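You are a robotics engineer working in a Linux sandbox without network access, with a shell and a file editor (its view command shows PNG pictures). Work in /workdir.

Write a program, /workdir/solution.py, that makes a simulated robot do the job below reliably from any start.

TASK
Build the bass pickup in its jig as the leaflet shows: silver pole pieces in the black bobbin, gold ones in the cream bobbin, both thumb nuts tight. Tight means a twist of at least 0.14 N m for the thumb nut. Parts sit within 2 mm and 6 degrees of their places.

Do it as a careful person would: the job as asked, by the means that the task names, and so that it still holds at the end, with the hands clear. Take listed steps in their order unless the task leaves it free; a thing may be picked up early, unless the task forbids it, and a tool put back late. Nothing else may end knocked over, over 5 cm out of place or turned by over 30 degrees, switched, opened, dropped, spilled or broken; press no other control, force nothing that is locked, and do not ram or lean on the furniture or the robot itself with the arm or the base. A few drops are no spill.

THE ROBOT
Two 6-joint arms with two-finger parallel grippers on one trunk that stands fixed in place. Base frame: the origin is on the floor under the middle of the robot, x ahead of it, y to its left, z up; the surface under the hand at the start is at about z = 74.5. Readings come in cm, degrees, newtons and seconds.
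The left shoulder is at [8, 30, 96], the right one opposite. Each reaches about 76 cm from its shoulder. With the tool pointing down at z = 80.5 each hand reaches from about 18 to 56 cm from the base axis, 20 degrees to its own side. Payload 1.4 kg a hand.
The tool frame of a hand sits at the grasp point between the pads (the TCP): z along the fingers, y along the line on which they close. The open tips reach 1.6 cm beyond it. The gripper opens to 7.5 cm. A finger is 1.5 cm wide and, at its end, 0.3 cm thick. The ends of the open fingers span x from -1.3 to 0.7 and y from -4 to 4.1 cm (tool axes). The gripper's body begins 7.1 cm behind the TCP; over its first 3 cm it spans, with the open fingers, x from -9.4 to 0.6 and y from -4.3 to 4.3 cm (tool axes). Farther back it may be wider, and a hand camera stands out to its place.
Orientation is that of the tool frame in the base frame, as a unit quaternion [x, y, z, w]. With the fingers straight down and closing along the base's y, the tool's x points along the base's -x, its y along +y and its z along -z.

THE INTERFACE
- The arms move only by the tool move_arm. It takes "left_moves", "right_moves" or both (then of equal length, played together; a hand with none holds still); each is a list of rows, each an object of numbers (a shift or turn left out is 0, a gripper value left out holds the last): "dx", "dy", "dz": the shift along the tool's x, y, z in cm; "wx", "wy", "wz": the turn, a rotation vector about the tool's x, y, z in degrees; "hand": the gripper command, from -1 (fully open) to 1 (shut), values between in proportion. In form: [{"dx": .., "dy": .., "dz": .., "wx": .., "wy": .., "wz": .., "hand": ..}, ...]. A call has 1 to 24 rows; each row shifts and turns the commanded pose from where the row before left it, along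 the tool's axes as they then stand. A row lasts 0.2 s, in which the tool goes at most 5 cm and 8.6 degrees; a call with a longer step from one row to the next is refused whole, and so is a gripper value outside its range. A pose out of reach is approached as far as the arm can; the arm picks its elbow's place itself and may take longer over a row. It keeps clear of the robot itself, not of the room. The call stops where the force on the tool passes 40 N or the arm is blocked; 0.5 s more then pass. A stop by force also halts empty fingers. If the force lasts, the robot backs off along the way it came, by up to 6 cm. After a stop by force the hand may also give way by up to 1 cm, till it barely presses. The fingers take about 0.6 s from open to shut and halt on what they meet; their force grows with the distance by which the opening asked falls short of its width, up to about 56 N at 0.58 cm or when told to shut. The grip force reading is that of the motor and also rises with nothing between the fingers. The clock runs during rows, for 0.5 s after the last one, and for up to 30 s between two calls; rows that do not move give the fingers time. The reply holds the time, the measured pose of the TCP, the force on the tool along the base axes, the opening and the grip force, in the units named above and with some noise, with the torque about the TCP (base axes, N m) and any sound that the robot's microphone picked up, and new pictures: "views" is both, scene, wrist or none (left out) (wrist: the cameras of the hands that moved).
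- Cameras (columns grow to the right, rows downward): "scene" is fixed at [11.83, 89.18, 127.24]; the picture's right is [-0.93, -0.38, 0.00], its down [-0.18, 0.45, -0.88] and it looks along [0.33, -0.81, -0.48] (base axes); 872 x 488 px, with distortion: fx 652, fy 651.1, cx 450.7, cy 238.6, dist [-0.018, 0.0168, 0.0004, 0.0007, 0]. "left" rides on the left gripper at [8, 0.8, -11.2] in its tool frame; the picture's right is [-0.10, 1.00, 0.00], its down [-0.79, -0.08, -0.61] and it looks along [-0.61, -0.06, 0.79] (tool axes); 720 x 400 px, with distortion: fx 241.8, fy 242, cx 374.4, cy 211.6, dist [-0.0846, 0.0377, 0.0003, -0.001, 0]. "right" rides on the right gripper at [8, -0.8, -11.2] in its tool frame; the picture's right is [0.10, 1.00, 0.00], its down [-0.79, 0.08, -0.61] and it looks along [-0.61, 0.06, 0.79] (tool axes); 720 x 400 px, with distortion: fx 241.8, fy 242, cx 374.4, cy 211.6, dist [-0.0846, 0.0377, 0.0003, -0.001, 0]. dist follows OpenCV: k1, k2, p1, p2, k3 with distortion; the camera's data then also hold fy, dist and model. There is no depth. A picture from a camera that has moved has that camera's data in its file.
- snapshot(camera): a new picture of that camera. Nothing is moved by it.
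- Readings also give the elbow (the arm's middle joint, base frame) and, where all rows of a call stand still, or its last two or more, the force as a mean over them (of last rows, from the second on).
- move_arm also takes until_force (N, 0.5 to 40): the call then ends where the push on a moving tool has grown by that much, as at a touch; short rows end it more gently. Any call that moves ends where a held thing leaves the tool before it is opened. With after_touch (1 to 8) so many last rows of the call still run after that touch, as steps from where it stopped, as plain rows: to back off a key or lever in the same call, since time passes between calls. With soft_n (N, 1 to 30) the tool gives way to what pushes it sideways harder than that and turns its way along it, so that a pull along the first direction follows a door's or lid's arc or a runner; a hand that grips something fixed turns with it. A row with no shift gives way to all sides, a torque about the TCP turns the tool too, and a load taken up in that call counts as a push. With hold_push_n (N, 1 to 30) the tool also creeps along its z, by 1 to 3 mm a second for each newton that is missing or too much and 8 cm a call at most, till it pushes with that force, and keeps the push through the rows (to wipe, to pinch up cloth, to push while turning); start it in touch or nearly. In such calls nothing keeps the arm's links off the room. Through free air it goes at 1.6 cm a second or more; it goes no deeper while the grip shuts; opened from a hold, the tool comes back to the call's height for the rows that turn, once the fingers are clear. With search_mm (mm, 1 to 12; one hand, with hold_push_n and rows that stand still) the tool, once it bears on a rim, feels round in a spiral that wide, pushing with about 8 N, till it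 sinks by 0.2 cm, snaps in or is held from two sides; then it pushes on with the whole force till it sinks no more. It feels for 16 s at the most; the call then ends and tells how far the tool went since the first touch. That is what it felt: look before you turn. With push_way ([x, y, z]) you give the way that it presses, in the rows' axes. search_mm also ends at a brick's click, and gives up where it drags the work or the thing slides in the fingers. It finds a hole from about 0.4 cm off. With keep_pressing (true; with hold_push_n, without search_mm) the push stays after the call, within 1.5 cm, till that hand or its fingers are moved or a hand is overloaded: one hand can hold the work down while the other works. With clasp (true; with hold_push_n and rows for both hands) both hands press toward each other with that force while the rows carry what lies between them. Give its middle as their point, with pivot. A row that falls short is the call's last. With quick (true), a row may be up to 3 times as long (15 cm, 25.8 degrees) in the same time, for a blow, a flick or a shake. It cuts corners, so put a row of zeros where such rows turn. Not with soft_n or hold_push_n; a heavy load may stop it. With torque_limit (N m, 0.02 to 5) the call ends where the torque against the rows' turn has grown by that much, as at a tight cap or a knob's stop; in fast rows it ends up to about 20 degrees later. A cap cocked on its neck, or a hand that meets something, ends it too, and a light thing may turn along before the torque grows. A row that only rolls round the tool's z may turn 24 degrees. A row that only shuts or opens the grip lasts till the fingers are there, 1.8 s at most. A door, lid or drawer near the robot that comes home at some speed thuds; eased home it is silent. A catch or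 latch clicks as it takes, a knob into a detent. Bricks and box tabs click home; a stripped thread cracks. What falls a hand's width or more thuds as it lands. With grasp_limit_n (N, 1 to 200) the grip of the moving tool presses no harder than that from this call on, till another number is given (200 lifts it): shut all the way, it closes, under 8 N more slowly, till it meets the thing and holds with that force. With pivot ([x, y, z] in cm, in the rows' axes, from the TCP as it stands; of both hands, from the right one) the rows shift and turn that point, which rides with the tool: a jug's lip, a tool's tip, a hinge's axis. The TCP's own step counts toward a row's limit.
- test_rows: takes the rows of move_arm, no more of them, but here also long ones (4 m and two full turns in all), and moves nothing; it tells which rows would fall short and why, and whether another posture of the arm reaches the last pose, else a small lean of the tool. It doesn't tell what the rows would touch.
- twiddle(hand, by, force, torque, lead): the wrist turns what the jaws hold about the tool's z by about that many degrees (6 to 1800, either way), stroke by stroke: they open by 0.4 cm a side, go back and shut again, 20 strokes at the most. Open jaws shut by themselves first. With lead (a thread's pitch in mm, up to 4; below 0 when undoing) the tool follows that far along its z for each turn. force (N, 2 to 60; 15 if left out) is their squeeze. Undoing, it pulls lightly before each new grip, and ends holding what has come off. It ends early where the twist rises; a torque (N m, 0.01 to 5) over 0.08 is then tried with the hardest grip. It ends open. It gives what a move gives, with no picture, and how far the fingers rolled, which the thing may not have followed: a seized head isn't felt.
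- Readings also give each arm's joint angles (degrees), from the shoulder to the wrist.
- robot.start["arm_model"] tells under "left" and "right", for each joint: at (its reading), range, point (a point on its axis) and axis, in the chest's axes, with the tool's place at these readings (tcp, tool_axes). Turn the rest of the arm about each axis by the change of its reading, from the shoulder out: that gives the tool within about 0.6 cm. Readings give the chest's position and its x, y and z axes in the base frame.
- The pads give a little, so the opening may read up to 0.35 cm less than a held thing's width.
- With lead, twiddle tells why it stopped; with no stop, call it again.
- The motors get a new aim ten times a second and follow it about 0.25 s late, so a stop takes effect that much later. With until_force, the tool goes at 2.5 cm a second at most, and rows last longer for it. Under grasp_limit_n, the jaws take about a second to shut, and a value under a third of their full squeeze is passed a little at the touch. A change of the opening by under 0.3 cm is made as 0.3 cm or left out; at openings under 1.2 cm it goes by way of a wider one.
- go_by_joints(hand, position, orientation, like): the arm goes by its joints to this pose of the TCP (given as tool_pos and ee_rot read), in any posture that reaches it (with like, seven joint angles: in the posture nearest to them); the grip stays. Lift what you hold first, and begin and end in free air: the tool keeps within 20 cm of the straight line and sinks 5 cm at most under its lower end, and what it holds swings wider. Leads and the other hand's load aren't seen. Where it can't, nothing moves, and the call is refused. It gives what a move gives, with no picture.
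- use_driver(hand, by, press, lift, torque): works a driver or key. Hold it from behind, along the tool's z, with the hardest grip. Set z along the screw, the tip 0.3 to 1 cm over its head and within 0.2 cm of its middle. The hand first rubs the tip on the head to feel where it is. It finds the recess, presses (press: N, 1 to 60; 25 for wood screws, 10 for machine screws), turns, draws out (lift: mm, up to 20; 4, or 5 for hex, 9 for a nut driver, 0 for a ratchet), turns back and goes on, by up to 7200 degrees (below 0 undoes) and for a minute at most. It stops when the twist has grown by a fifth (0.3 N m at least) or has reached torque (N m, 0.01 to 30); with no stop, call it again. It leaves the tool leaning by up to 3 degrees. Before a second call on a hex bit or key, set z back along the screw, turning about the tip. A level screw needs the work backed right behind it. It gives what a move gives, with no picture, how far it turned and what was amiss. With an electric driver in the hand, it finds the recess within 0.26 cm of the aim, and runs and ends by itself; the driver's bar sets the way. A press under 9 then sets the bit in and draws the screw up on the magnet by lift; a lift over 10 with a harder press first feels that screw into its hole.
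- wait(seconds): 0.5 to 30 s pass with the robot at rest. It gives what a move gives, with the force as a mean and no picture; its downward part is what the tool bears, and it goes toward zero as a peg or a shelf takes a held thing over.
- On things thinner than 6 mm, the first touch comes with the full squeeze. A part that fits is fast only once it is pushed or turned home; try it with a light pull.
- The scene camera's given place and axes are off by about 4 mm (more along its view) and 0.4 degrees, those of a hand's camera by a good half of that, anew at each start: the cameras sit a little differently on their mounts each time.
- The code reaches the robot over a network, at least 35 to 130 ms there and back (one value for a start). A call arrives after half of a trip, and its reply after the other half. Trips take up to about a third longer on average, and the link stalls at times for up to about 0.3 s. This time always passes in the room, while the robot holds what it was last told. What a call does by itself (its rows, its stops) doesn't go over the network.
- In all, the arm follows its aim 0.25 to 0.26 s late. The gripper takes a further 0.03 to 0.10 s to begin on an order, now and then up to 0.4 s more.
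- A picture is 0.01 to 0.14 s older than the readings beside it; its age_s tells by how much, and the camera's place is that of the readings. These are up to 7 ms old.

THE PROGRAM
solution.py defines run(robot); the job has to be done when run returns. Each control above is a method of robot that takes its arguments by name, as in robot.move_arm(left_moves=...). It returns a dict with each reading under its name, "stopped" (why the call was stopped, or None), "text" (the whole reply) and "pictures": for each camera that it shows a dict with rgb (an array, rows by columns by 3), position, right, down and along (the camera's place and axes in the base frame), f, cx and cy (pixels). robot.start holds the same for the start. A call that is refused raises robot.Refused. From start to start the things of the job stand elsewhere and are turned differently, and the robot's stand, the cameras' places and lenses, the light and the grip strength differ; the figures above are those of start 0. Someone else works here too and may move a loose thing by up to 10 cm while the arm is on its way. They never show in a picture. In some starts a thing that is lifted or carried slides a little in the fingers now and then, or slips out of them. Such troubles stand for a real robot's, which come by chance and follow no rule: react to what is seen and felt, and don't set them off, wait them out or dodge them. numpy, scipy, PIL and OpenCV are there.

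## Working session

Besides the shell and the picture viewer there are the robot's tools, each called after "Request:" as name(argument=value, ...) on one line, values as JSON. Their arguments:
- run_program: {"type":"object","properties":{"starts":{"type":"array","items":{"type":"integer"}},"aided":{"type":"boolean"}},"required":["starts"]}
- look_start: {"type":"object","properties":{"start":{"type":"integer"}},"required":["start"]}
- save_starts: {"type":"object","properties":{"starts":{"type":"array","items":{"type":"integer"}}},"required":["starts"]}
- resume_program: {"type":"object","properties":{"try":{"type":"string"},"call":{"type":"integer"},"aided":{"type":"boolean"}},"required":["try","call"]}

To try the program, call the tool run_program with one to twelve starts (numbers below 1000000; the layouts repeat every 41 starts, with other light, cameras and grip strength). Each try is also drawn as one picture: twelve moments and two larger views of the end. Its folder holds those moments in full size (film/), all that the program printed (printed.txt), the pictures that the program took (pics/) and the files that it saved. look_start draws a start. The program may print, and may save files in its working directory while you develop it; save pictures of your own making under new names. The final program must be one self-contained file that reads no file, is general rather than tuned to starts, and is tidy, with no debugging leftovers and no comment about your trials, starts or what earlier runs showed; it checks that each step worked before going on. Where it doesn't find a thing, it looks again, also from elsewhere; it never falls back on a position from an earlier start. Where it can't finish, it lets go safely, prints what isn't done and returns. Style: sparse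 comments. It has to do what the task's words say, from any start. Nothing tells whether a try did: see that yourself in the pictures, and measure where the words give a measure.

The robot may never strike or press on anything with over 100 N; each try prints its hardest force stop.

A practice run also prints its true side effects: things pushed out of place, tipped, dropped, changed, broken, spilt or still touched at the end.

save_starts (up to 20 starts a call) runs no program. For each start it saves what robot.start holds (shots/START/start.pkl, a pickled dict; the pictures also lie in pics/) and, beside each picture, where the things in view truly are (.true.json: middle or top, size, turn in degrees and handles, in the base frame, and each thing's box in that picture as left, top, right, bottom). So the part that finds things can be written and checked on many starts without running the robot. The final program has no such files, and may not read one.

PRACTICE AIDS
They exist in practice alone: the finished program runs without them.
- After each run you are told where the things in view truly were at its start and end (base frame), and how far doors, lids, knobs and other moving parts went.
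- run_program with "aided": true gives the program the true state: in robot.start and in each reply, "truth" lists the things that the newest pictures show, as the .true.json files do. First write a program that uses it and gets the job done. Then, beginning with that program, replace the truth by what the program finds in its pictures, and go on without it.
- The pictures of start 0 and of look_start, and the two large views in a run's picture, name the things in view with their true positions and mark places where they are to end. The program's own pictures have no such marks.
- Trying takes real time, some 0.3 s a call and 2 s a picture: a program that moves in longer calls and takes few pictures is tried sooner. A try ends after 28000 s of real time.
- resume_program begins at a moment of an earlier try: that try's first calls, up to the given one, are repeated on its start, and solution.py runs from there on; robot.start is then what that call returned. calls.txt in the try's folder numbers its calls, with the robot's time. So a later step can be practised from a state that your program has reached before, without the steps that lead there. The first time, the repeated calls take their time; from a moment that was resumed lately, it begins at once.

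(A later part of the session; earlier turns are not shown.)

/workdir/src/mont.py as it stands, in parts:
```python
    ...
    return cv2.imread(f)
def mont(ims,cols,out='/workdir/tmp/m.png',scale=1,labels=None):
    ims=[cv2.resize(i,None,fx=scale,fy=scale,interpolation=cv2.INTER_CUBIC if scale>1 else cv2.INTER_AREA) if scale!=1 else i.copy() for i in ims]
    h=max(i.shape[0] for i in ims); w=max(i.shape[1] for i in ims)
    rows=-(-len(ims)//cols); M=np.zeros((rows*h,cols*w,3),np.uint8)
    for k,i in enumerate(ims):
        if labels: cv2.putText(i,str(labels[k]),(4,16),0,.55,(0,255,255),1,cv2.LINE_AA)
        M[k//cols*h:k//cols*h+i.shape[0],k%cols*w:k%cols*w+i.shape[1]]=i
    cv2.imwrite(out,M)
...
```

```bash
cd /workdir; cat src/job.py
```

```text
from bench import *

NUT_HOME, PITCH, RUN_DOWN, FIRM, ATTEMPTS = 4.1, 0.07, 6.0 * 360, 0.16, 14
QUICK = None  # dev
# How far a part may stand above its seat, and the share of its outline that has to show there.
SEATED = {"bobbin": (0.1, 0.25), "pole": (0.2, 0.36), "cover": (0.18, 0.3), "nut": (0.2, 0.3)}
# The way of a bobbin's lowest corner from its seat, pressing beyond what stops it: x, y, z, pitch, roll.
DIP = [(-0.45, 0.55, 0.7, 3, 10), (-0.45, 0.55, -0.4, 3, 10), (-0.45, -0.8, -0.4, 3, 10), (-0.45, -0.6, -0.5, 0, 10),
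       (0.7, -0.2, -0.6, 0, 10), (0.5, 0, -0.6, 0, 4), (0.1, 0, -0.2, 0, 4)]
DITHER = lattice(np.linspace(-0.24, 0.24, 25), np.linspace(-0.24, 0.24, 25), [0])
TURNING = Grasps(round_grasps(2.15, (0.5, 1.5), (1.2, 1.4), 9.0, range(-30, 51, 5)), SPINS)


def resampled(poses, step):
    """Poses along a turn, about step degrees apart."""
    gap = np.linalg.norm(twist(poses[1], poses[0])[:3])
    shares = np.linspace(0, len(poses) - 1, 1 + math.ceil(gap * (len(poses) - 1) / step))[:-1]
    return [shifted(poses[int(s)], s % 1 * twist(poses[int(s) + 1], poses[int(s)])) for s in shares] + [poses[-1]]


class Job(Bench):
    """The steps of the leaflet."""

    turned, jig_known = 0.0, False

    def measure_jig(self):
        """The baseplate has some play in the jig, so its studs and bobbins are measured again after each firm push."""
        if self.jig_known:
            return
        views = self.views_of([T[:3, 3] * [1, 0.5, 1] for T in self.studs for _ in range(2)], 15, (-40, 40, 40, -40))
        for k, T in enumerate(self.studs):
            found, _, share = fit_part(STUD_POST, T, spread_in(np.eye(3), [0.1] * 3, (0.1, 0.1, 0.01)), views, 0.18, self.things(near=T))
            self.studs[k] = found if share > 0.25 else T
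            note("stud", found[:3, 3], share, self.robot.plate())
        for part in self.parts:
            if part.fitted and part.shape is BOBBIN and not any(p.fitted for p in self.parts if p.shape is COVER):
                T = self.plate @ frame(None, (math.copysign(ROW, part.pose[0, 3]), 0, 0.65))
                part.pose = fit_part(BOBBIN, T, spread_in(np.eye(3), (0.1, 0.1, 0.3), (0.04, 0.04, 0.01)), views, 0.1, self.things(part, T))[0]
                note("bobbin", part.pose[:3, 3], twist(part.pose, T), truth(self, BOBBIN, part.pose))
        self.jig_known = True

    @property
    def plate(self):
        a, b = (T[:3, 3] for T in self.studs)
        return frame(rot([0, 0, math.degrees(math.atan2(a[0] - b[0], b[1] - a[1]))]), (*(a + b)[:2] / 2, PLATE))

    def see_in_jig(self, part, seat, guesses):
        """Measures a part that has been let go in the jig, starting from guesses (pose, play of turns, play of shifts)."""
        (rise, least), views, others = SEATED[part.shape.name], [], self.things(part, seat)
        for sides in ((-40, 40), (70, 0, -70)):
            views += self.views_of([seat[:3, 3]] * 3, 16, sides)
            fits = [fit_part(part.shape, T, spread_in(np.eye(3), turn, shift), views, 2 * max(shift), others) for T, turn, shift in guesses]
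            T, _, share = fits[np.argmax([fit[2] - 0.04 * (k > 0) for k, fit in enumerate(fits)])]
            note("  in jig", twist(T, seat), np.array([f[2] for f in fits]), truth(self, part.shape, T))
            if share > least and T[2, 3] < seat[2, 3] + rise:
                break
        if share < least:
            raise Trouble(f"the {part.shape.name} is not where it was put")
        part.pose, part.sharp = T, True
        self.map_room()
        if T[2, 3] > seat[2, 3] + rise:
            raise Trouble(f"the {part.shape.name} is not down in its place")

    def guide(self, poses):
        """Leads the held part slowly through these poses, as far as what it meets lets it."""
        arm = self.holder
        corners = [arm.pose] + [T @ inv(self.in_hand) for T in poses]
        path = []
        for a, b in zip(corners, corners[1:]):
            d = twist(b, a)
            n = 1 + int(np.linalg.norm(d[3:]) / 0.15 + np.linalg.norm(d[:3]) / 2)
            path += [arm.joints_for(shifted(a, d * (k + 1) / n)) for k in range(n)]
        self.check(arm.follow(path, free=False))

    def fit_bobbin(self, part, x):
        """Dips one corner into the pocket, slides it against the end rail and then the far rail, and lets the rest drop in."""
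        seat = self.plate @ frame(None, (x, 0, 0.65))
        corner = frame(None, (1.1, -4.4, -0.65))
        # The roll costs reach.
        steepest = 10 if min(np.linalg.norm(seat[:2, 3] - arm.shoulder) for arm in self.arms.values()) < 65.5 else 6

        def dipped(x, y, z, pitch, roll):
            return seat @ corner @ frame(rot([pitch, min(roll, steepest), 0]), (x, y, z)) @ inv(corner)

        start = dipped(*DIP[0])
        self.fetch(part, start)
        way_up = inv(start) @ self.carry(start, 2.0)
        for height in (0.7, 0.0):
            self.see_held()
            self.check(self.holder.line(raised(start, height) @ way_up @ inv(self.in_hand), 0.5))
        self.guide([dipped(*step) @ way_up for step in DIP[1:]])
        note("  stir", twist(self.holder.pose @ self.in_hand, seat @ way_up), truth(self, BOBBIN, seat))
        self.release(seat)
        guesses = [(seat, (0.2, 0.3, 0.4), (0.06, 0.06, 0.015)), (raised(seat, 0.35), (1, 3, 2), (0.3, 0.3, 0.15))]
        guesses += [(raised(seat, 0.2) @ frame(rot([0, s, 0])), (0.5, 1.5, 1), (0.25, 0.1, 0.04)) for s in (11, -11)]
        guesses += [(raised(seat, 0.17) @ frame(rot([s, 0, 0])), (0.2, 0.3, 0.4), (0.06, 0.2, 0.015)) for s in (2.3, -2.3)]
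        self.see_in_jig(part, seat, guesses)

    def rest_on_rim(self, view, pose):
        """Corrects the part's place in the hand, given that it stands on the rim at the height of pose."""
        shape, T = self.held.shape, view.tool @ self.in_hand
        sight, rise, others = unit(T[:3, 3] - view.T[:3, 3]), pose[2, 3] - T[2, 3], self.things(near=T)
        starts = [frame(None, (*along * sight[:2], rise)) @ T for along in (np.clip(rise / min(sight[2], -0.1), -0.5, 0.5), 0)]
        fits = [fit_part(shape, start, spread_in(np.eye(3), [0.7] * 3, (0.15, 0.15, 0.03)), [view], 0.28, others) for start in starts]
        on_rim = max(fits, key=lambda fit: fit[2])[0]
        note("  on rim", np.array([f[2] for f in fits]), twist(on_rim, T), "sight %.2f" % sight[2], truth(self, shape, on_rim))
        self.in_hand = inv(view.tool) @ on_rim

    def engage(self, pose, mouths, depth):
        """Lowers the held part from this pose, at which it just meets its mates at the mouths, till it is on or in them."""
        arm, shape, mouths, rim = self.holder, self.held.shape, np.array(mouths), mouths[0][2]

        def tips():
            return move(self.in_hand @ inv(pose), mouths)

        def sink(by):
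            arm.sink(tips().mean(0), rim - by)
            self.check()
            return rim - move(arm.pose, tips().mean(0))[2]

        def comes_off():
            """Draws the part back up. A nut that has met its thread withstands this light pull."""
            low = rim - move(arm.pose, tips().mean(0))[2]
            if any(sink(-up) < low - 0.15 or shape is not NUT for up in (0.5, 0.8, 1.1)):
                return True
            sink(low)
            return False

        def touch_beside():
            """The camera cannot tell how far the part stands out of the fingers; a touch beside the mouth does."""
            self.see_held()
            arm.aim(tips(), mouths + (0.52 * np.copysign(away, (away[0], mouths[0, 1], 0)) if shape is NUT else 0.42 * away), 0.1)
            if sink(0.6) > 0.4:
                sink(1.1)
            self.rest_on_rim(arm.look(), pose)

        self.see_held()
        self.check(arm.line(raised(pose, 0.55) @ inv(self.in_hand), 0.7))
        away = unit((pose - arm.pose @ arm.mount)[:3, 3] * [1, 1, 0])
        hope = np.exp(50 * (DITHER @ away) ** 2 - 100 * (DITHER ** 2).sum(1))
        for peck in range(12):
            if shape is not COVER and peck % 3 == 0:
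                touch_beside()
                if not comes_off():
                    return
            if shape is COVER or peck % 3 == 0:
                self.see_held()
            else:
                arm.look()
            arm.aim(tips(), mouths + DITHER[hope.argmax()])
            caught = sink(0.5) > 0.12
            tried = (move(arm.pose, tips()) - mouths).mean(0)
            note("  tried", DITHER[hope.argmax()], tried)
            hope *= 1 - 0.85 * np.exp(-130 * ((DITHER - tried)[:, :2] ** 2).sum(1))
            if (caught or shape is NUT) and sink(depth + 0.15) < depth - 0.15:
                note("  wiggle", rim - move(arm.pose, tips().mean(0))[2])
                self.guide([frame(None, (x, y, -depth - 0.1)) @ pose for x, y in ((0.15, 0), (0, 0.15), (-0.15, 0), (0, -0.15), (0, 0))])
            view = arm.look()
            T = view.tool @ self.in_hand
            spread = spread_in(np.eye(3), [0.7] * 3, (0.04, 0.04, 0.3))
            inside = fit_part(shape, frame(T[:3, :3], (*pose[:2, 3], T[2, 3])), spread, [view], 0.4, self.things(near=T))[0]
            felt, seen = pose[2, 3] - T[2, 3], pose[2, 3] - inside[2, 3]
            note("  peck felt %.2f seen %.2f" % (felt, seen), "T", twist(T, pose), truth(self, shape, pose), arm.q)
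            beside = np.linalg.norm(T[:2, 3] - pose[:2, 3]) > 0.3 and felt > depth + 0.15
            if felt > 0.3 and seen > 0.3 and not beside:
                self.in_hand = inv(view.tool) @ inside
                return
            if shape is COVER and felt < 0.3:
                self.rest_on_rim(view, pose)
            if not comes_off():
                return
        raise Trouble(f"the {shape.name} will not go on")

    def fit_pole(self, part, x, y):
        bobbin = next(p for p in self.parts if p.shape is BOBBIN and p.pose[0, 3] * x > 0)
        mouth = move(bobbin.pose, (0, y, 0.65))
        goal = frame(None, mouth + (0, 0, 0.3))
        self.fetch(part, goal)
        pose = raised(self.carry(goal, 2.3), 0.8)
        self.engage(pose, [mouth], 0.7)
        seat = raised(pose, -1.3)
        self.release(seat)
        self.see_in_jig(part, seat, [(raised(seat, z), [0.5 + z] * 3, (0.1, 0.1, 0.03 + z / 10)) for z in (0.0, 0.7, 1.3)])

    def fit_cover(self, part):
        seat = raised(self.plate, 1.0)
        goal = raised(seat, 0.8)
        self.fetch(part, goal)
        pose = raised(self.carry(goal, 2.3), 0.5)
        self.engage(pose, [T[:3, 3] + (0, 0, 0.65) for T in self.studs], 0.55)
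        self.release(seat)
        self.see_in_jig(part, seat, [(seat, [0.3] * 3, (0.06, 0.06, 0.03)), (raised(seat, 0.7), [4] * 3, (0.2, 0.2, 0.4))])

    def on_stud(self, part, goal):
        if np.linalg.norm(part.pose[:2, 3] - goal[:2, 3]) > 0.6:
            return False
        try:
            self.see_in_jig(part, raised(goal, 0.1), [(raised(goal, -z), [1.0] * 3, (0.06, 0.06, 0.15)) for z in (0.0, 0.3)])
        except Trouble:
            return False
        return True

    def fit_nut(self, part, number):
        stud = self.studs[number]
        goal = raised(stud, 1.55)
        if not self.on_stud(part, goal):
            self.turned = 0.0
            self.fetch(part, goal)
            self.engage(raised(self.carry(goal, 2.0), 0.6), [stud[:3, 3] + (0, 0, 0.65)], 0.6)
            self.release(goal)
            if not self.on_stud(part, goal):
                raise Trouble("the nut has come off its stud")
        self.tighten(part)

    def strokes(self, part):
        """For each hand that can turn the nut, the tool's poses along its best stroke; the better hand comes first."""
        self.map_room(part)
        found = []
        for arm in self.arms.values():
            cost, T = all_costs(arm, self.room, TURNING, frame(None, (*part.pose[:2, 3], NUT_HOME)), 0.9)
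            best = (-np.inf,)
            for steps in range(2, 13):
                runs = np.array([np.roll(cost, -k, 0) for k in range(steps + 1)])
                worth = math.log(steps) - 0.25 * runs.max(0) - 0.25 * runs.mean(0) - 0.3 * TURNING.costs
                first, k = np.unravel_index(worth.argmax(), worth.shape)
                if worth[first, k] > best[0]:
                    best = (worth[first, k], arm, [T[(first + n) % len(SPINS), k] for n in range(steps, -1, -1)])
            found += [best] * (len(best) > 1)
        self.map_room()
        return [way[1:] for way in sorted(found, key=lambda way: -way[0])]

    def turn(self, arm, stroke, height, force, idle=None):
        """One stroke at the nut and back; gives the angle and the twists felt. With the idle twist, it feels its way and ends once the nut holds."""
        start = raised(stroke[0], height)
        for tolerance in (0.17, 0.17, 0.3, 0.3):
            if np.linalg.norm(twist(start, arm.pose)[3:]) > tolerance:
                arm.line(start)
        start, poses, twists = arm.pose, resampled(stroke, 8.0), []
        arm.grip(0, force)
        stopped = None if 1.8 < arm.width < 2.4 else "the fingers missed the nut"
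        done = 1
        for end in [len(poses)] if idle is None else range(2, len(poses) + 1):
            if stopped or idle is not None and sum(t > idle + 0.1 for t in twists) > 4:
                break
            stopped, done = arm.follow([arm.joints_for(raised(T, height - 0.2)) for T in poses[done:end]], free=False), end
            twists.append(arm.reply[arm.hand + "_wrist_torque"][2])
        angle = -twist(arm.pose, start)[2]
        note("  stroke %.0f" % angle, force, twists, arm.width, twist(start, raised(stroke[0], height))[3:], self.robot.nut(start))
        arm.grip(3.1)
        if stopped:
            self.withdraw(arm)
            raise Trouble(stopped)
        arm.follow([arm.joints_for(raised(poses[k], height + 0.1 * (k > 0))) for k in range(done - 2, -1, -1)])
        return angle, twists

    def tighten(self, part):
        """Runs the nut down, then goes on with a hard grip till several strokes have met a twist well above what is asked."""
        for arm, stroke in self.strokes(part):
            self.use(arm.hand)
            self.exit = np.eye(4)
            self.travel(arm, raised(stroke[0], 3.0), opening=3.1)
            arm.look()
            arm.follow([arm.joints_for(raised(T, 3.0)) for T in stroke[1:3]])
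            idle, firm, slack = [arm.reply[arm.hand + "_wrist_torque"][2]], 0, 0
            for count in range(200):
                height, feeling = max(0.4 - PITCH * self.turned / 360, 0), self.turned > RUN_DOWN
                if count == 0:
                    arm.follow([arm.joints_for(raised(stroke[0], height + h)) for h in (2.6, 2.1, 1.1, 0)])
                if count % 5 == 0 or count == 1:
                    self.refit(part, [arm.look()], 0.3)
                if count == QUICK: return self.withdraw(arm)  # dev
                angle, twists = self.turn(arm, stroke, height, *(48 + 4 * slack, np.median(idle)) if feeling else [33])
                self.turned += angle
                part.pose[2, 3] = NUT_HOME + height
                if not feeling:
                    idle += twists
                elif np.mean(sorted(twists)[-2:]) > np.median(idle) + FIRM:
                    firm += 1
                else:
                    slack += 1
                if firm > 3 or slack > 8:
                    break
            self.withdraw(arm)
            home = frame(None, (*part.pose[:2, 3], NUT_HOME))
            self.see_in_jig(part, home, [(home, [0.5] * 3, (0.06, 0.06, 0.15))])
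            if firm > 3:
                self.turned = 0.0
                return
        raise Trouble("the nut does not feel tight")

    def choose(self, shape):
        """The next part of this shape to try: pale for a shade of 1, dark for -1, any for 0."""
        loose, shade = [p for p in self.parts if p.shape is shape and not p.fitted], self.shade
        for _ in range(3):
            known = [p for p in loose if p.pose is not None]
            doubt = -0.3 if len(known) == len(loose) else 0.0
            right = [p for p in known if p.paleness * shade >= 0] or [p for p in known if p.paleness * shade > doubt]
            if right:
                return min(right, key=lambda p: (p.pose[2, 3] < PLATE, p.failures, -p.paleness * shade))
            if len(known) == len(loose):
                max(known, key=lambda p: p.paleness * shade).pose = None
            self.take_stock(self.survey())
        raise Trouble(f"no {shape.name} is to be found")

    def attempt(self, shape, shade, fit, *place):
        self.shade = shade
        for _ in range(ATTEMPTS):
            part = None
            try:
                if self.held:
                    self.set_down()
                self.measure_jig()
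                part = self.choose(shape)
                fit(part, *place)
                part.fitted, self.jig_known = True, shape is POLE and sum(p.fitted for p in self.parts if p.shape is POLE) not in (3, 7)
                return True
            except (Trouble, ValueError, self.robot.Refused) as trouble:
                print("Trying again:", trouble)
                self.jig_known = False
                if part:
                    part.failures += 1
        return False

    def steps_left(self):
        steps = [("cream bobbin", BOBBIN, 1, self.fit_bobbin, ROW), ("black bobbin", BOBBIN, -1, self.fit_bobbin, -ROW)]
        for name, shade, x in (("gold", -1, ROW), ("silver", 1, -ROW)):
            steps += [(f"{name} pole {k + 1}", POLE, shade, self.fit_pole, x, y) for k, y in enumerate(HOLE_ROW)]
        steps += [("cover", COVER, 0, self.fit_cover)] + [(f"thumb nut {k + 1}", NUT, 0, self.fit_nut, k) for k in (0, 1)]
        return steps[sum(p.fitted for p in self.parts):]

    def clear_hands(self):
        for _ in range(3):
            try:
                if self.held:
                    self.set_down()
                for hand in sorted(self.busy):
                    self.park(self.arms[hand])
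                return
            except (Trouble, ValueError, self.robot.Refused) as trouble:
                print("On the way out:", trouble)

    def build(self):
        self.take_stock(self.survey())
        for _, *step in self.steps_left():
            if not self.attempt(*step):
                break
        self.clear_hands()
        return [name for name, *_ in self.steps_left()]


def locate_board(robot):
    """Seeks the board with the fixed camera, and then with all cameras while the hands rise and draw aside."""
    board = find_board(View(robot.start["pictures"]["scene"]))
    for _ in range(3):
        if board is None:
            robot.move_arm(left_moves=[{"dy": 2.5, "dz": -1.0}] * 2, right_moves=[{"dy": -2.5, "dz": -1.0}] * 2)
            boards = (find_board(View(robot.snapshot(camera=name)["pictures"][name])) for name in ("scene", *HANDS))
            board = next((found for found in boards if found is not None), None)
    return board


def run(robot):
    board = locate_board(robot)
    undone = ["the board with the jig was not found"] if board is None else Job(robot, board).build()
    print("Not done: " + ", ".join(undone) if undone else "The pickup is built and both thumb nuts are tight.")
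```

```bash
cd /workdir; ls runs/073_start1020; grep -n "left the tool" runs/073_start1020/calls.txt | cut -c1-300; wc -l runs/073_start1020/calls.txt; head -5 runs/073_start1020/calls.txt | cut -c1-300
```

```text
calls.txt
film
film.png
pics
printed.txt
solution.py
1829 runs/073_start1020/calls.txt
1 1.8 s go_by_joints
2 2.8 s go_by_joints
3 5.8 s move_arm
4 8.2 s move_arm
5 8.3 s snapshot
```

```bash
cd /workdir; cat src/rig.py; cat src/dev.py; cat go; cat src/xp.py; ls runs/073_start1020/film
```

```text
from plan import *

HANDS = tuple(SIDE)
SURVEYS = [((-20, -7, 6), (-32, -16, 0, 16, 32), 24, 0), ((-26, -13, 0, 13), (-40, -24, -8, 8, 24, 40), 20, 25),
           ((-21, -10, 1, 12), (-44, -31, -18, -6, 6, 18, 31, 44), 17, -25)]


class Trouble(Exception):
    """A step did not go as planned."""


class Rig:
    """The robot at its table: both arms and the way from place to place."""

    def __init__(self, robot, board):
        self.robot, self.board, self.room = robot, board, Room(board)
        self.arms = {hand: Arm(robot, hand, self.board) for hand in HANDS}
        for hand, arm in self.arms.items():
            arm.look(robot.start["pictures"][hand])
            arm.sync()
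        self.busy, self.surveys = set(HANDS), 0

    def use(self, hand):
        """Gives this arm, with the other one out of the way."""
        for other in self.busy - {hand}:
            self.park(self.arms[other])
        if hand not in self.busy:
            self.arms[hand].sync()
        self.busy = {hand}
        return self.arms[hand]

    def park(self, arm):
        s = SIDE[arm.hand]
        self.travel(arm, inv(self.board) @ frame(tool(40 * s, 0), (23, 44 * s, 99)))

    def travel(self, arm, goal, load=None, opening=None):
        """Up, across by the joints at a height that is clear, and down."""
        start = arm.pose
        for height in np.arange(min(start[2, 3], goal[2, 3]), 32, 1.5):
            stops = [arm.joints_for(raised(T, max(height - T[2, 3], 0))) for T in (start, goal)]
            across = np.array([arm.tool_at(q) for q in self.between(arm, *stops, 3.0)])
            if self.room.clearance(across, max(arm.width, opening or 0), load).min() > 1.5:
                break
        path = [arm.q]
        for T in self.steps(start, max(height - start[2, 3], 0)):
            path.append(arm.joints_for(T))
        options = {} if opening is None else {"openings": {len(path) - 1: opening}, "grasp_limit_n": 200}
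        path += self.between(arm, path[-1], stops[1], 7.0)
        path += [arm.joints_for(T) for T in self.steps(goal, max(height - goal[2, 3], 0))[-2::-1] + [goal]]
        stopped = arm.follow(path[1:], **options)
        if stopped:
            raise Trouble(stopped)

    @staticmethod
    def steps(T, rise):
        n = math.ceil(rise / 2.0)
        return [raised(T, rise * (k + 1) / n) for k in range(n)]

    @staticmethod
    def between(arm, a, b, step):
        span = np.linalg.norm(forward(arm.hand, a)[:3, 3] - forward(arm.hand, b)[:3, 3])
        n = max(1, math.ceil(max(np.abs(b - a).max(), 2 * span) / step))
        return [a + (b - a) * (k + 1) / n for k in range(n)]

    def viewpoint(self, hand, target, distance, turn=0.0):
        """The best pose from which the hand's camera has the target in free sight, after its cost. Rolled, it can look down behind the jig."""
        arm = self.arms[hand]
        toward = target[:2] - arm.shoulder
        rolls = (-100, -70, 0, 70, 100) if target[0] > JIG[1][0] else [0]
        yaw, lean, roll, far, row = lattice(range(-60, 61, 15), range(-20, 66, 5), rolls, [1, 1.2, 1.45, 1.75], [-0.3, -0.42, -0.55]).T
        T = hinge(2, math.degrees(math.atan2(toward[1], toward[0])) + yaw, 0) @ hinge(1, -lean, 0) @ hinge(2, roll, 0) @ frame(DOWN)
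        sight = np.einsum("nij,nj->ni", T[:, :3, :3] @ arm.mount[:3, :3], unit(np.c_[0 * row, row, 1 + 0 * row]))
        T[:, :3, 3] = target - distance * far[:, None] * sight - T[:, :3, :3] @ arm.mount[:3, 3]
        cost = 0.3 * arm.strain(T) + np.abs(yaw + 0.4 * roll - turn) / 30 + 6 * (1 + sight[:, 2]) + 2.5 * (far - 1) + 3 * np.abs(row + 0.42) + 0.5 * (roll != 0)
        on = cost < np.inf
        cost[on] += np.where(self.room.clearance(T[on], FULL_OPENING) < 2.5, np.inf, 0)
        return cost.min(), T[cost.argmin()]

    def view_from(self, arm, pose):
        try:
            self.travel(arm, pose, opening=FULL_OPENING)
        except Trouble as trouble:
            print("On the way to a viewpoint:", trouble)
        return arm.look()

    def survey(self):
        """Pictures of the whole table from both hands, each time from other places."""
        xs, ys, distance, turn = SURVEYS[self.surveys % len(SURVEYS)]
        self.surveys += 1
        targets = [(x, y, 0) for k, y in enumerate(ys) for x in xs[::1 if k % 2 else -1]]
        options = {hand: [self.viewpoint(hand, target, distance, turn * SIDE[hand]) for target in targets] for hand in HANDS}
        costs = {hand: np.array([cost for cost, _ in options[hand]]) for hand in HANDS}
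        views = []
        for hand in HANDS:
            arm = self.use(hand)
            for k in np.flatnonzero(costs[hand] < np.minimum(*costs.values()) + 1.5)[::int(SIDE[hand])]:
                views.append(self.view_from(arm, options[hand][k][1]))
        return views
import pickle, time
from kin import *
np.set_printoptions(precision=2,suppress=True,linewidth=200)
class Arm:
    def __init__(s, robot, hand):
        s.robot, s.hand = robot, hand
        s.take(robot.start); s.cmd = s.pose.copy(); s.n=0
    def take(s, r):
        s.r = r; h=s.hand
        s.pose = frame(Rotation.from_quat(r[h+'_ee_rot']).as_matrix(), r[h+'_tool_pos'])
        s.force=np.array(r[h+'_ft_force']); s.torque=np.array(r[h+'_wrist_torque']); s.width=r[h+'_grip_width']
    def rows(s, T, step=3.0, turn=8.0, start=None):
        A = s.cmd if start is None else start
        w = rotvec(A[:3,:3].T @ T[:3,:3]); d = T[:3,3]-A[:3,3]
        n = max(1, math.ceil(max(np.linalg.norm(d)/step, np.linalg.norm(w)/turn)))
        return [frame(A[:3,:3] @ rot(w*k/n), A[:3,3]+d*k/n) for k in range(1,n+1)]
    def play(s, poses, hand=None, **kw):
        for i in range(0,len(poses),24):
            rows=[]
            for T in poses[i:i+24]:
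                D = inv(s.cmd) @ T; w = rotvec(D[:3,:3])
                row=dict(zip(('dx','dy','dz','wx','wy','wz'), map(float,[*D[:3,3],*w])))
                if hand is not None: row['hand']=hand
                rows.append(row); s.cmd=T
            s.take(s.robot.move_arm(**{s.hand+'_moves':rows}, **kw))
            if s.r['stopped']:
                print('STOPPED', s.r['stopped']); s.cmd=s.pose.copy(); break
        return s.r
    def go(s, T, step=3.0, turn=8.0, **kw):
        return s.play(s.rows(T,step,turn), **kw)
    def show(s, tag=''):
        e=s.pose[:3,3]-s.cmd[:3,3]
        print(tag, s.r['time_s'], 'p',s.pose[:3,3],'err',e,'dq',joints(s.hand,s.pose)[0]-joints(s.hand,s.cmd)[0],'F',s.force,'M',s.torque,'w',s.width,s.r[s.hand+'_grip_force'])
    def snap(s, name, cam=None):
        cam=cam or s.hand
        r=s.robot.snapshot(camera=cam)
        p=dict(r['pictures'][cam]); p['pose']=s.pose; p['cmd']=s.cmd; p['hand']=s.hand; p['truth']=r.get('truth'); p['width']=s.width
        pickle.dump(p,open(f'{name}.pkl','wb'))
        return p
def ok(hand,T,m=3):
    q,d=joints(hand,T)
    return d<51.2 and abs(q[3])<88-m and abs(q[5])<118-m and abs(q[4])<85 and q[1]<115 and q[2]<170
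def cam_tool(hand, target, dist, yaw, tilt):
    """tool pose whose camera looks at target from dist; tilt = lean of the tool; target appears in upper picture"""
    R=tool(yaw,tilt); c=np.array([8,.8*SIDE[hand],-11.2])
    ray=R@np.array([-.3,0,.954])
    return frame(R, np.array(target)-ray*dist-R@c)
#!/bin/bash
# go 'body' : snapshot the sources and write a practice driver
rm -rf /workdir/snap; cp -r /workdir/src /workdir/snap
printf "import sys; sys.path.insert(0,'/workdir/snap')\nfrom xp import *\ndef run(robot):\n    %s\n" "$1" > /workdir/solution.py; cd /workdir; python -c "import solution"
import sys,pickle,time,os,traceback
from dbg import *
from job import *
class Wrap:
    """practice wrapper: counts calls, keeps the newest truth"""
    def __init__(s,robot,calls=0,B=None):
        s.robot=robot; s.start=robot.start; s.calls=calls; s.truth=robot.start.get('truth') or []; s.Refused=robot.Refused; s.B=B; s.time=0; s.pics=0
        s.out=sys.stdout; sys.stdout=open('log.txt','w',buffering=1); s.note_truth()
        for name in ('move_arm','snapshot','go_by_joints','twiddle','wait','test_rows'):
            def wrap(f,name=name):
                def g(**kw):
                    r=f(**kw); s.calls+=1; s.last=r; s.time=r.get('time_s',s.time); s.pics+=name=='snapshot'
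                    if r.get('truth'): s.truth=r['truth']; s.note_truth()
                    if r.get('stopped'): print('!! stopped',r['stopped'],s.calls)
                    if 'sound' in r.get('text',''): print('!! ',[l for l in r['text'].split('\n') if 'sound' in l],s.calls)
                    return r
                return g
            setattr(s,name,wrap(getattr(robot,name)))
    def note_truth(s):
        if s.B is None and any(t['name']=='pickup kit board' for t in s.truth): s.B=true_board(s.truth)
    def error(s,shape,T):
        c=[(move(inv(s.B),t['centre'])-T[:3,3],t['tilt'],(t['yaw']-rotvec(s.B[:3,:3])[2])%180-90) for t in s.truth if SH.get(t['name']) is shape] if s.B is not None else []
        if not c: return '#%d'%s.calls
        d,tilt,yaw=min(c,key=lambda c:np.linalg.norm(c[0])); return 'TRUE%s t%d y%.0f #%d'%(d,tilt,yaw,s.calls)
    def nut(s,T):
        c=[(move(inv(s.B),t['centre']),t['yaw']) for t in s.truth if t['name']=='thumb nut'] if s.B is not None else []
        return min(c,key=lambda c:np.linalg.norm(c[0]-T[:3,3])) if c else None
    def plate(s):
        if s.B is None: return
        return [(move(inv(s.B),t['centre']),t['yaw']) for t in s.truth if t['name']=='pickup baseplate']
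def save(job,name):
    x=job.robot; room=job.room; job.room=None
    for o in (job,*job.arms.values()): o.robot=None
    for a in job.arms.values(): a.reply={k:v for k,v in a.reply.items() if k!='pictures'}
    pickle.dump((job,x.calls,x.B,[p.shape.name for p in job.parts]),open(name+'.state','wb'))
    for o in (job,*job.arms.values()): o.robot=x
    job.room=room
def play(j,stop=99):
    try:
        for name,*step in j.steps_left()[:stop]:
            print('>>>',name)
            ok=j.attempt(*step); n=sum(p.fitted for p in j.parts)
            print('<<<',name,ok,'call',j.robot.calls,'t %.0f'%j.robot.time,'cpu %.0f'%time.process_time(),time.strftime('%H:%M'))
            if not ok: break
            save(j,'s%02d'%n)
        else:
            if stop==99:
                print('DONE')
        if stop==99: j.clear_hands()
    except Exception: traceback.print_exc(file=sys.stdout)
    sys.stdout=j.robot.out; print('fitted',sum(p.fitted for p in j.parts),'failures',sum(p.failures for p in j.parts),'calls',j.robot.calls)
def begin(robot):
    keep_views(); w=Wrap(robot); j=Job(w,locate_board(w)); j.take_stock(j.survey()); save(j,'s00'); return j
def restore(robot,f):
    job,calls,B,names=pickle.load(open(f,'rb')); x=Wrap(robot,calls,B) if robot else None
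    for o in (job,*job.arms.values()): o.robot=x
    for p,n in zip(job.parts,names): p.shape={s.name:s for s in (POLE,NUT,BOBBIN,COVER)}[n]
    job.__dict__.setdefault('pushed',[]); [p.__dict__.setdefault('rests',[]) for p in job.parts]; job.shade=0; [setattr(a,'shoulder',move(inv(job.board),(6.,30*SIDE[h],0))[:2]) for h,a in job.arms.items()]; job.room=Room(job.board); job.map_room()
    return job
def keep_views():
    old=Arm.look
    def look(s,picture=None):
        v=old(s,picture); v.truth=s.robot.truth; v.hand=s.hand; v.q=s.q; dumpv([v],'v%04d.view'%s.robot.calls); return v
    Arm.look=look
def dumpv(views,f):
    imgs=[v.img for v in views]
    for v in views: v.img=None
    pickle.dump(views,open(f,'wb'))
    for v,i in zip(views,imgs): v.img=i
def loadv(f):
    V=pickle.load(open(f,'rb'))
    for v in (V if isinstance(V,list) else [V]): v.img=cv2.GaussianBlur(v.rgb.astype(np.float32),(0,0),.6)
    return V

def probe(j):
    for part in [p for p in j.parts if p.shape is NUT]:
        arm,stroke=j.strokes(part)[0]; j.use(arm.hand); j.exit=np.eye(4); k=len(stroke)*2//3; T=stroke[k]
        j.travel(arm,raised(T,3.0),opening=3.1); arm.look(); arm.line(raised(T,1)); arm.look(); arm.line(T)
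        c=frame(None,part.pose[:3,3]); at=lambda a:c@frame(rot([0,0,a]))@inv(c)@T
        arm.line(at(3)); free=arm.reply[arm.hand+'_wrist_torque'][2]; arm.grip(0,200); out=[]; y0=j.robot.nut(T)[1]
        for a in (4,5,6,7,8,9,10,12,15):
            arm.follow([arm.joints_for(at(a))],free=False); out.append('%.2f/%.0f'%(arm.reply[arm.hand+'_wrist_torque'][2],j.robot.nut(T)[1]-y0))
        print('probe',arm.hand,'free',free,*out); arm.grip(3.1); j.withdraw(arm)
00_0s.png
01_47s.png
02_154s.png
03_250s.png
04_385s.png
05_599s.png
06_928s.png
07_1148s.png
08_1420s.png
09_1754s.png
10_2328s.png
11_2778s.png
```

View /workdir/runs/073_start1020/film.png

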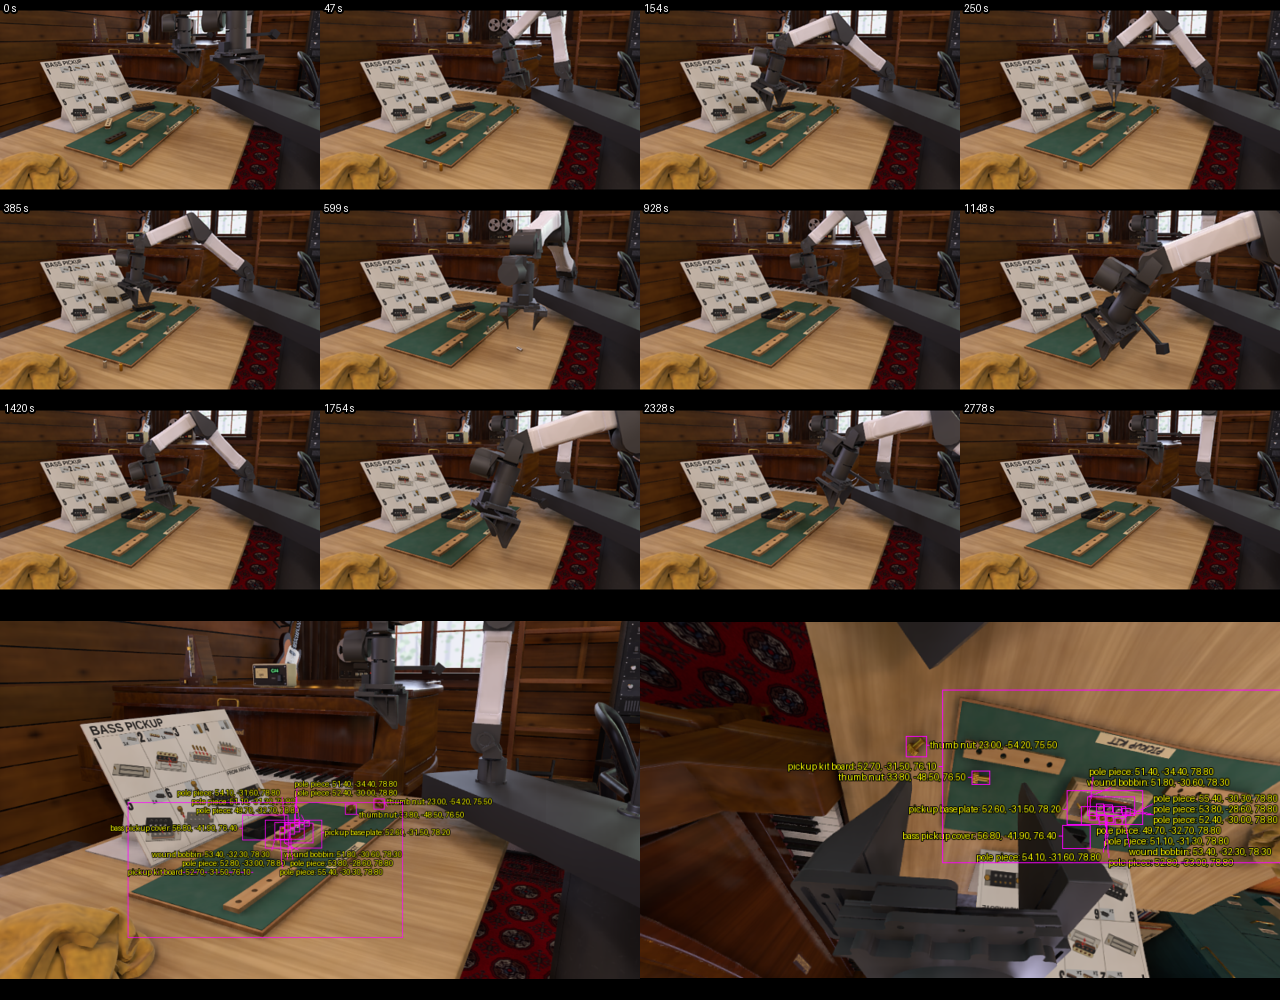

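```bash
cd /workdir; awk '$2>790 && $2<1000' runs/073_start1020/calls.txt | tr '\n' ';' | cut -c1-4000; echo; ls runs/073_start1020/pics | grep png | sort -n | awk -F_ '$1>600 && $1<860' | tr '\n' ' '; cat runs/073_start1020/pics/910_right.json
```

```text
581 790.1 s snapshot;582 795.4 s move_arm;583 795.5 s snapshot;584 801.1 s move_arm;585 802.7 s move_arm;586 802.8 s snapshot;587 809.9 s move_arm;588 810.0 s snapshot;589 811.3 s move_arm;590 811.4 s snapshot;591 812.4 s move_arm;592 812.5 s snapshot;593 813.4 s move_arm;594 814.6 s move_arm;595 814.7 s snapshot;596 816.0 s move_arm;597 819.3 s move_arm;598 820.1 s go_by_joints;599 821.0 s move_arm;600 822.2 s move_arm;601 823.8 s move_arm;602 826.3 s move_arm;603 826.4 s snapshot;604 830.5 s move_arm;605 830.6 s snapshot;606 832.6 s move_arm;607 832.7 s snapshot;608 836.4 s move_arm;609 836.5 s snapshot;610 838.2 s move_arm;611 838.3 s snapshot;612 840.8 s move_arm;613 840.9 s snapshot;614 843.9 s move_arm;615 844.0 s snapshot;616 847.3 s move_arm;617 847.5 s snapshot;618 854.3 s move_arm;619 854.4 s snapshot;620 860.1 s move_arm;621 861.9 s move_arm;622 862.0 s snapshot;623 865.2 s move_arm;624 865.3 s snapshot;625 867.0 s move_arm;626 867.1 s snapshot;627 869.8 s move_arm;628 869.9 s snapshot;629 871.6 s move_arm;630 871.7 s snapshot;631 878.1 s move_arm;632 878.2 s snapshot;633 879.5 s move_arm;634 879.6 s snapshot;635 880.5 s move_arm;636 880.6 s snapshot;637 881.5 s move_arm;638 884.3 s move_arm;639 885.5 s move_arm;640 887.1 s move_arm;641 888.8 s move_arm;642 888.9 s snapshot;643 892.6 s move_arm;644 892.7 s snapshot;645 894.0 s move_arm;646 894.1 s snapshot;647 897.2 s move_arm;648 897.3 s snapshot;649 900.6 s move_arm;650 900.7 s snapshot;651 906.3 s move_arm;652 907.3 s move_arm;653 907.4 s snapshot;654 910.8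 s move_arm;655 910.9 s snapshot;656 912.7 s move_arm;657 912.8 s snapshot;658 915.5 s move_arm;659 915.6 s snapshot;660 917.3 s move_arm;661 917.4 s snapshot;662 924.0 s move_arm;663 924.1 s snapshot;664 928.2 s move_arm;665 928.3 s snapshot;666 933.1 s move_arm;667 933.2 s snapshot;668 934.9 s move_arm;669 938.6 s move_arm;670 938.7 s snapshot;671 942.2 s move_arm;672 942.3 s snapshot;673 943.8 s move_arm;674 943.9 s snapshot;675 947.0 s move_arm;676 947.1 s snapshot;677 949.1 s move_arm;678 949.2 s snapshot;679 952.2 s move_arm;680 952.3 s snapshot;681 955.5 s move_arm;682 955.6 s snapshot;683 960.2 s move_arm;684 960.3 s snapshot;685 962.4 s move_arm;686 962.5 s snapshot;687 964.4 s move_arm;688 964.5 s snapshot;689 970.6 s move_arm;690 970.7 s snapshot;691 974.2 s move_arm;692 974.3 s snapshot;693 975.8 s move_arm;694 975.9 s snapshot;695 979.0 s move_arm;696 979.1 s snapshot;697 983.3 s move_arm;698 984.1 s go_by_joints;699 989.1 s move_arm;700 989.2 s snapshot;701 991.3 s move_arm;702 991.4 s snapshot;703 993.2 s move_arm;704 993.3 s snapshot;705 995.3 s move_arm;706 995.4 s snapshot;707 996.9 s move_arm;708 997.0 s snapshot;709 998.5 s move_arm;710 998.6 s snapshot;

601_right.png 603_right.png 613_right.png 617_right.png 619_right.png 621_right.png 624_right.png 626_right.png 628_right.png 630_right.png 633_right.png 635_right.png 637_right.png 639_right.png 642_right.png 650_right.png 653_right.png 655_right.png 657_right.png 659_right.png 661_right.png 663_right.png 665_right.png 667_right.png 670_right.png 672_right.png 674_right.png 676_right.png 678_right.png 681_right.png 683_right.png 685_right.png 691_right.png 693_right.png 695_right.png 697_right.png 699_right.png 702_right.png 704_right.png 706_right.png 708_right.png 710_right.png 712_right.png 715_right.png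 717_right.png 720_right.png 722_right.png 724_right.png 726_right.png 728_right.png 730_right.png 732_right.png 734_right.png 736_right.png 738_right.png 740_right.png 742_right.png 744_right.png 747_right.png 751_left.png 753_left.png 755_left.png 757_left.png 759_left.png 761_left.png 765_right.png 767_right.png 769_right.png 771_right.png 773_right.png 775_right.png 777_right.png 779_right.png 782_right.png 784_right.png 786_right.png 788_right.png 790_right.png 792_right.png 794_right.png 796_right.png 798_right.png 800_right.png 802_right.png 804_right.png 806_right.png 808_right.png 810_right.png 814_right.png 817_right.png 819_right.png 822_right.png 824_right.png 826_right.png 828_right.png 830_right.png 832_right.png 835_right.png 839_left.png 841_left.png 843_left.png 846_left.png 848_left.png 850_left.png 852_left.png 857_right.png 859_right.png {"position": [14.64, -39.44, 92.25], "right": [0.1349, 0.9907, 0.0183], "down": [0.8973, -0.1299, 0.4218], "along": [0.4203, -0.0405, -0.9065], "f": 241.8, "cx": 374.4, "cy": 211.6, "fy": 242.0, "dist": [-0.0846, 0.0377, 0.0003, -0.001, 0], "model": "radial", "age_s": 0.02}
```

```bash
cd /workdir; cat > tmp/mont2.py <<'E'
import sys,glob,os,cv2,numpy as np
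run,a,b=sys.argv[1],int(sys.argv[2]),int(sys.argv[3]); cols=int(sys.argv[4]) if len(sys.argv)>4 else 4
fs=sorted(glob.glob(f'/workdir/runs/{run}/pics/*.png'),key=lambda f:int(os.path.basename(f).split('_')[0]))
fs=[f for f in fs if a<=int(os.path.basename(f).split('_')[0])<=b]
W=1800//cols; ims=[]
for f in fs:
    im=cv2.imread(f); im=cv2.resize(im,(W,int(W*im.shape[0]/im.shape[1])),interpolation=cv2.INTER_AREA)[:int(W*400/720)]
    cv2.putText(im,os.path.basename(f)[:-4],(4,16),0,.55,(0,255,255),2); ims.append(im)
while len(ims)%cols: ims.append(0*ims[0])
cv2.imwrite('/workdir/tmp/m.png',np.vstack([np.hstack(ims[i:i+cols]) for i in range(0,len(ims),cols)]))
E
python tmp/mont2.py 073_start1020 590 667 4
```

```text
(no output)
```

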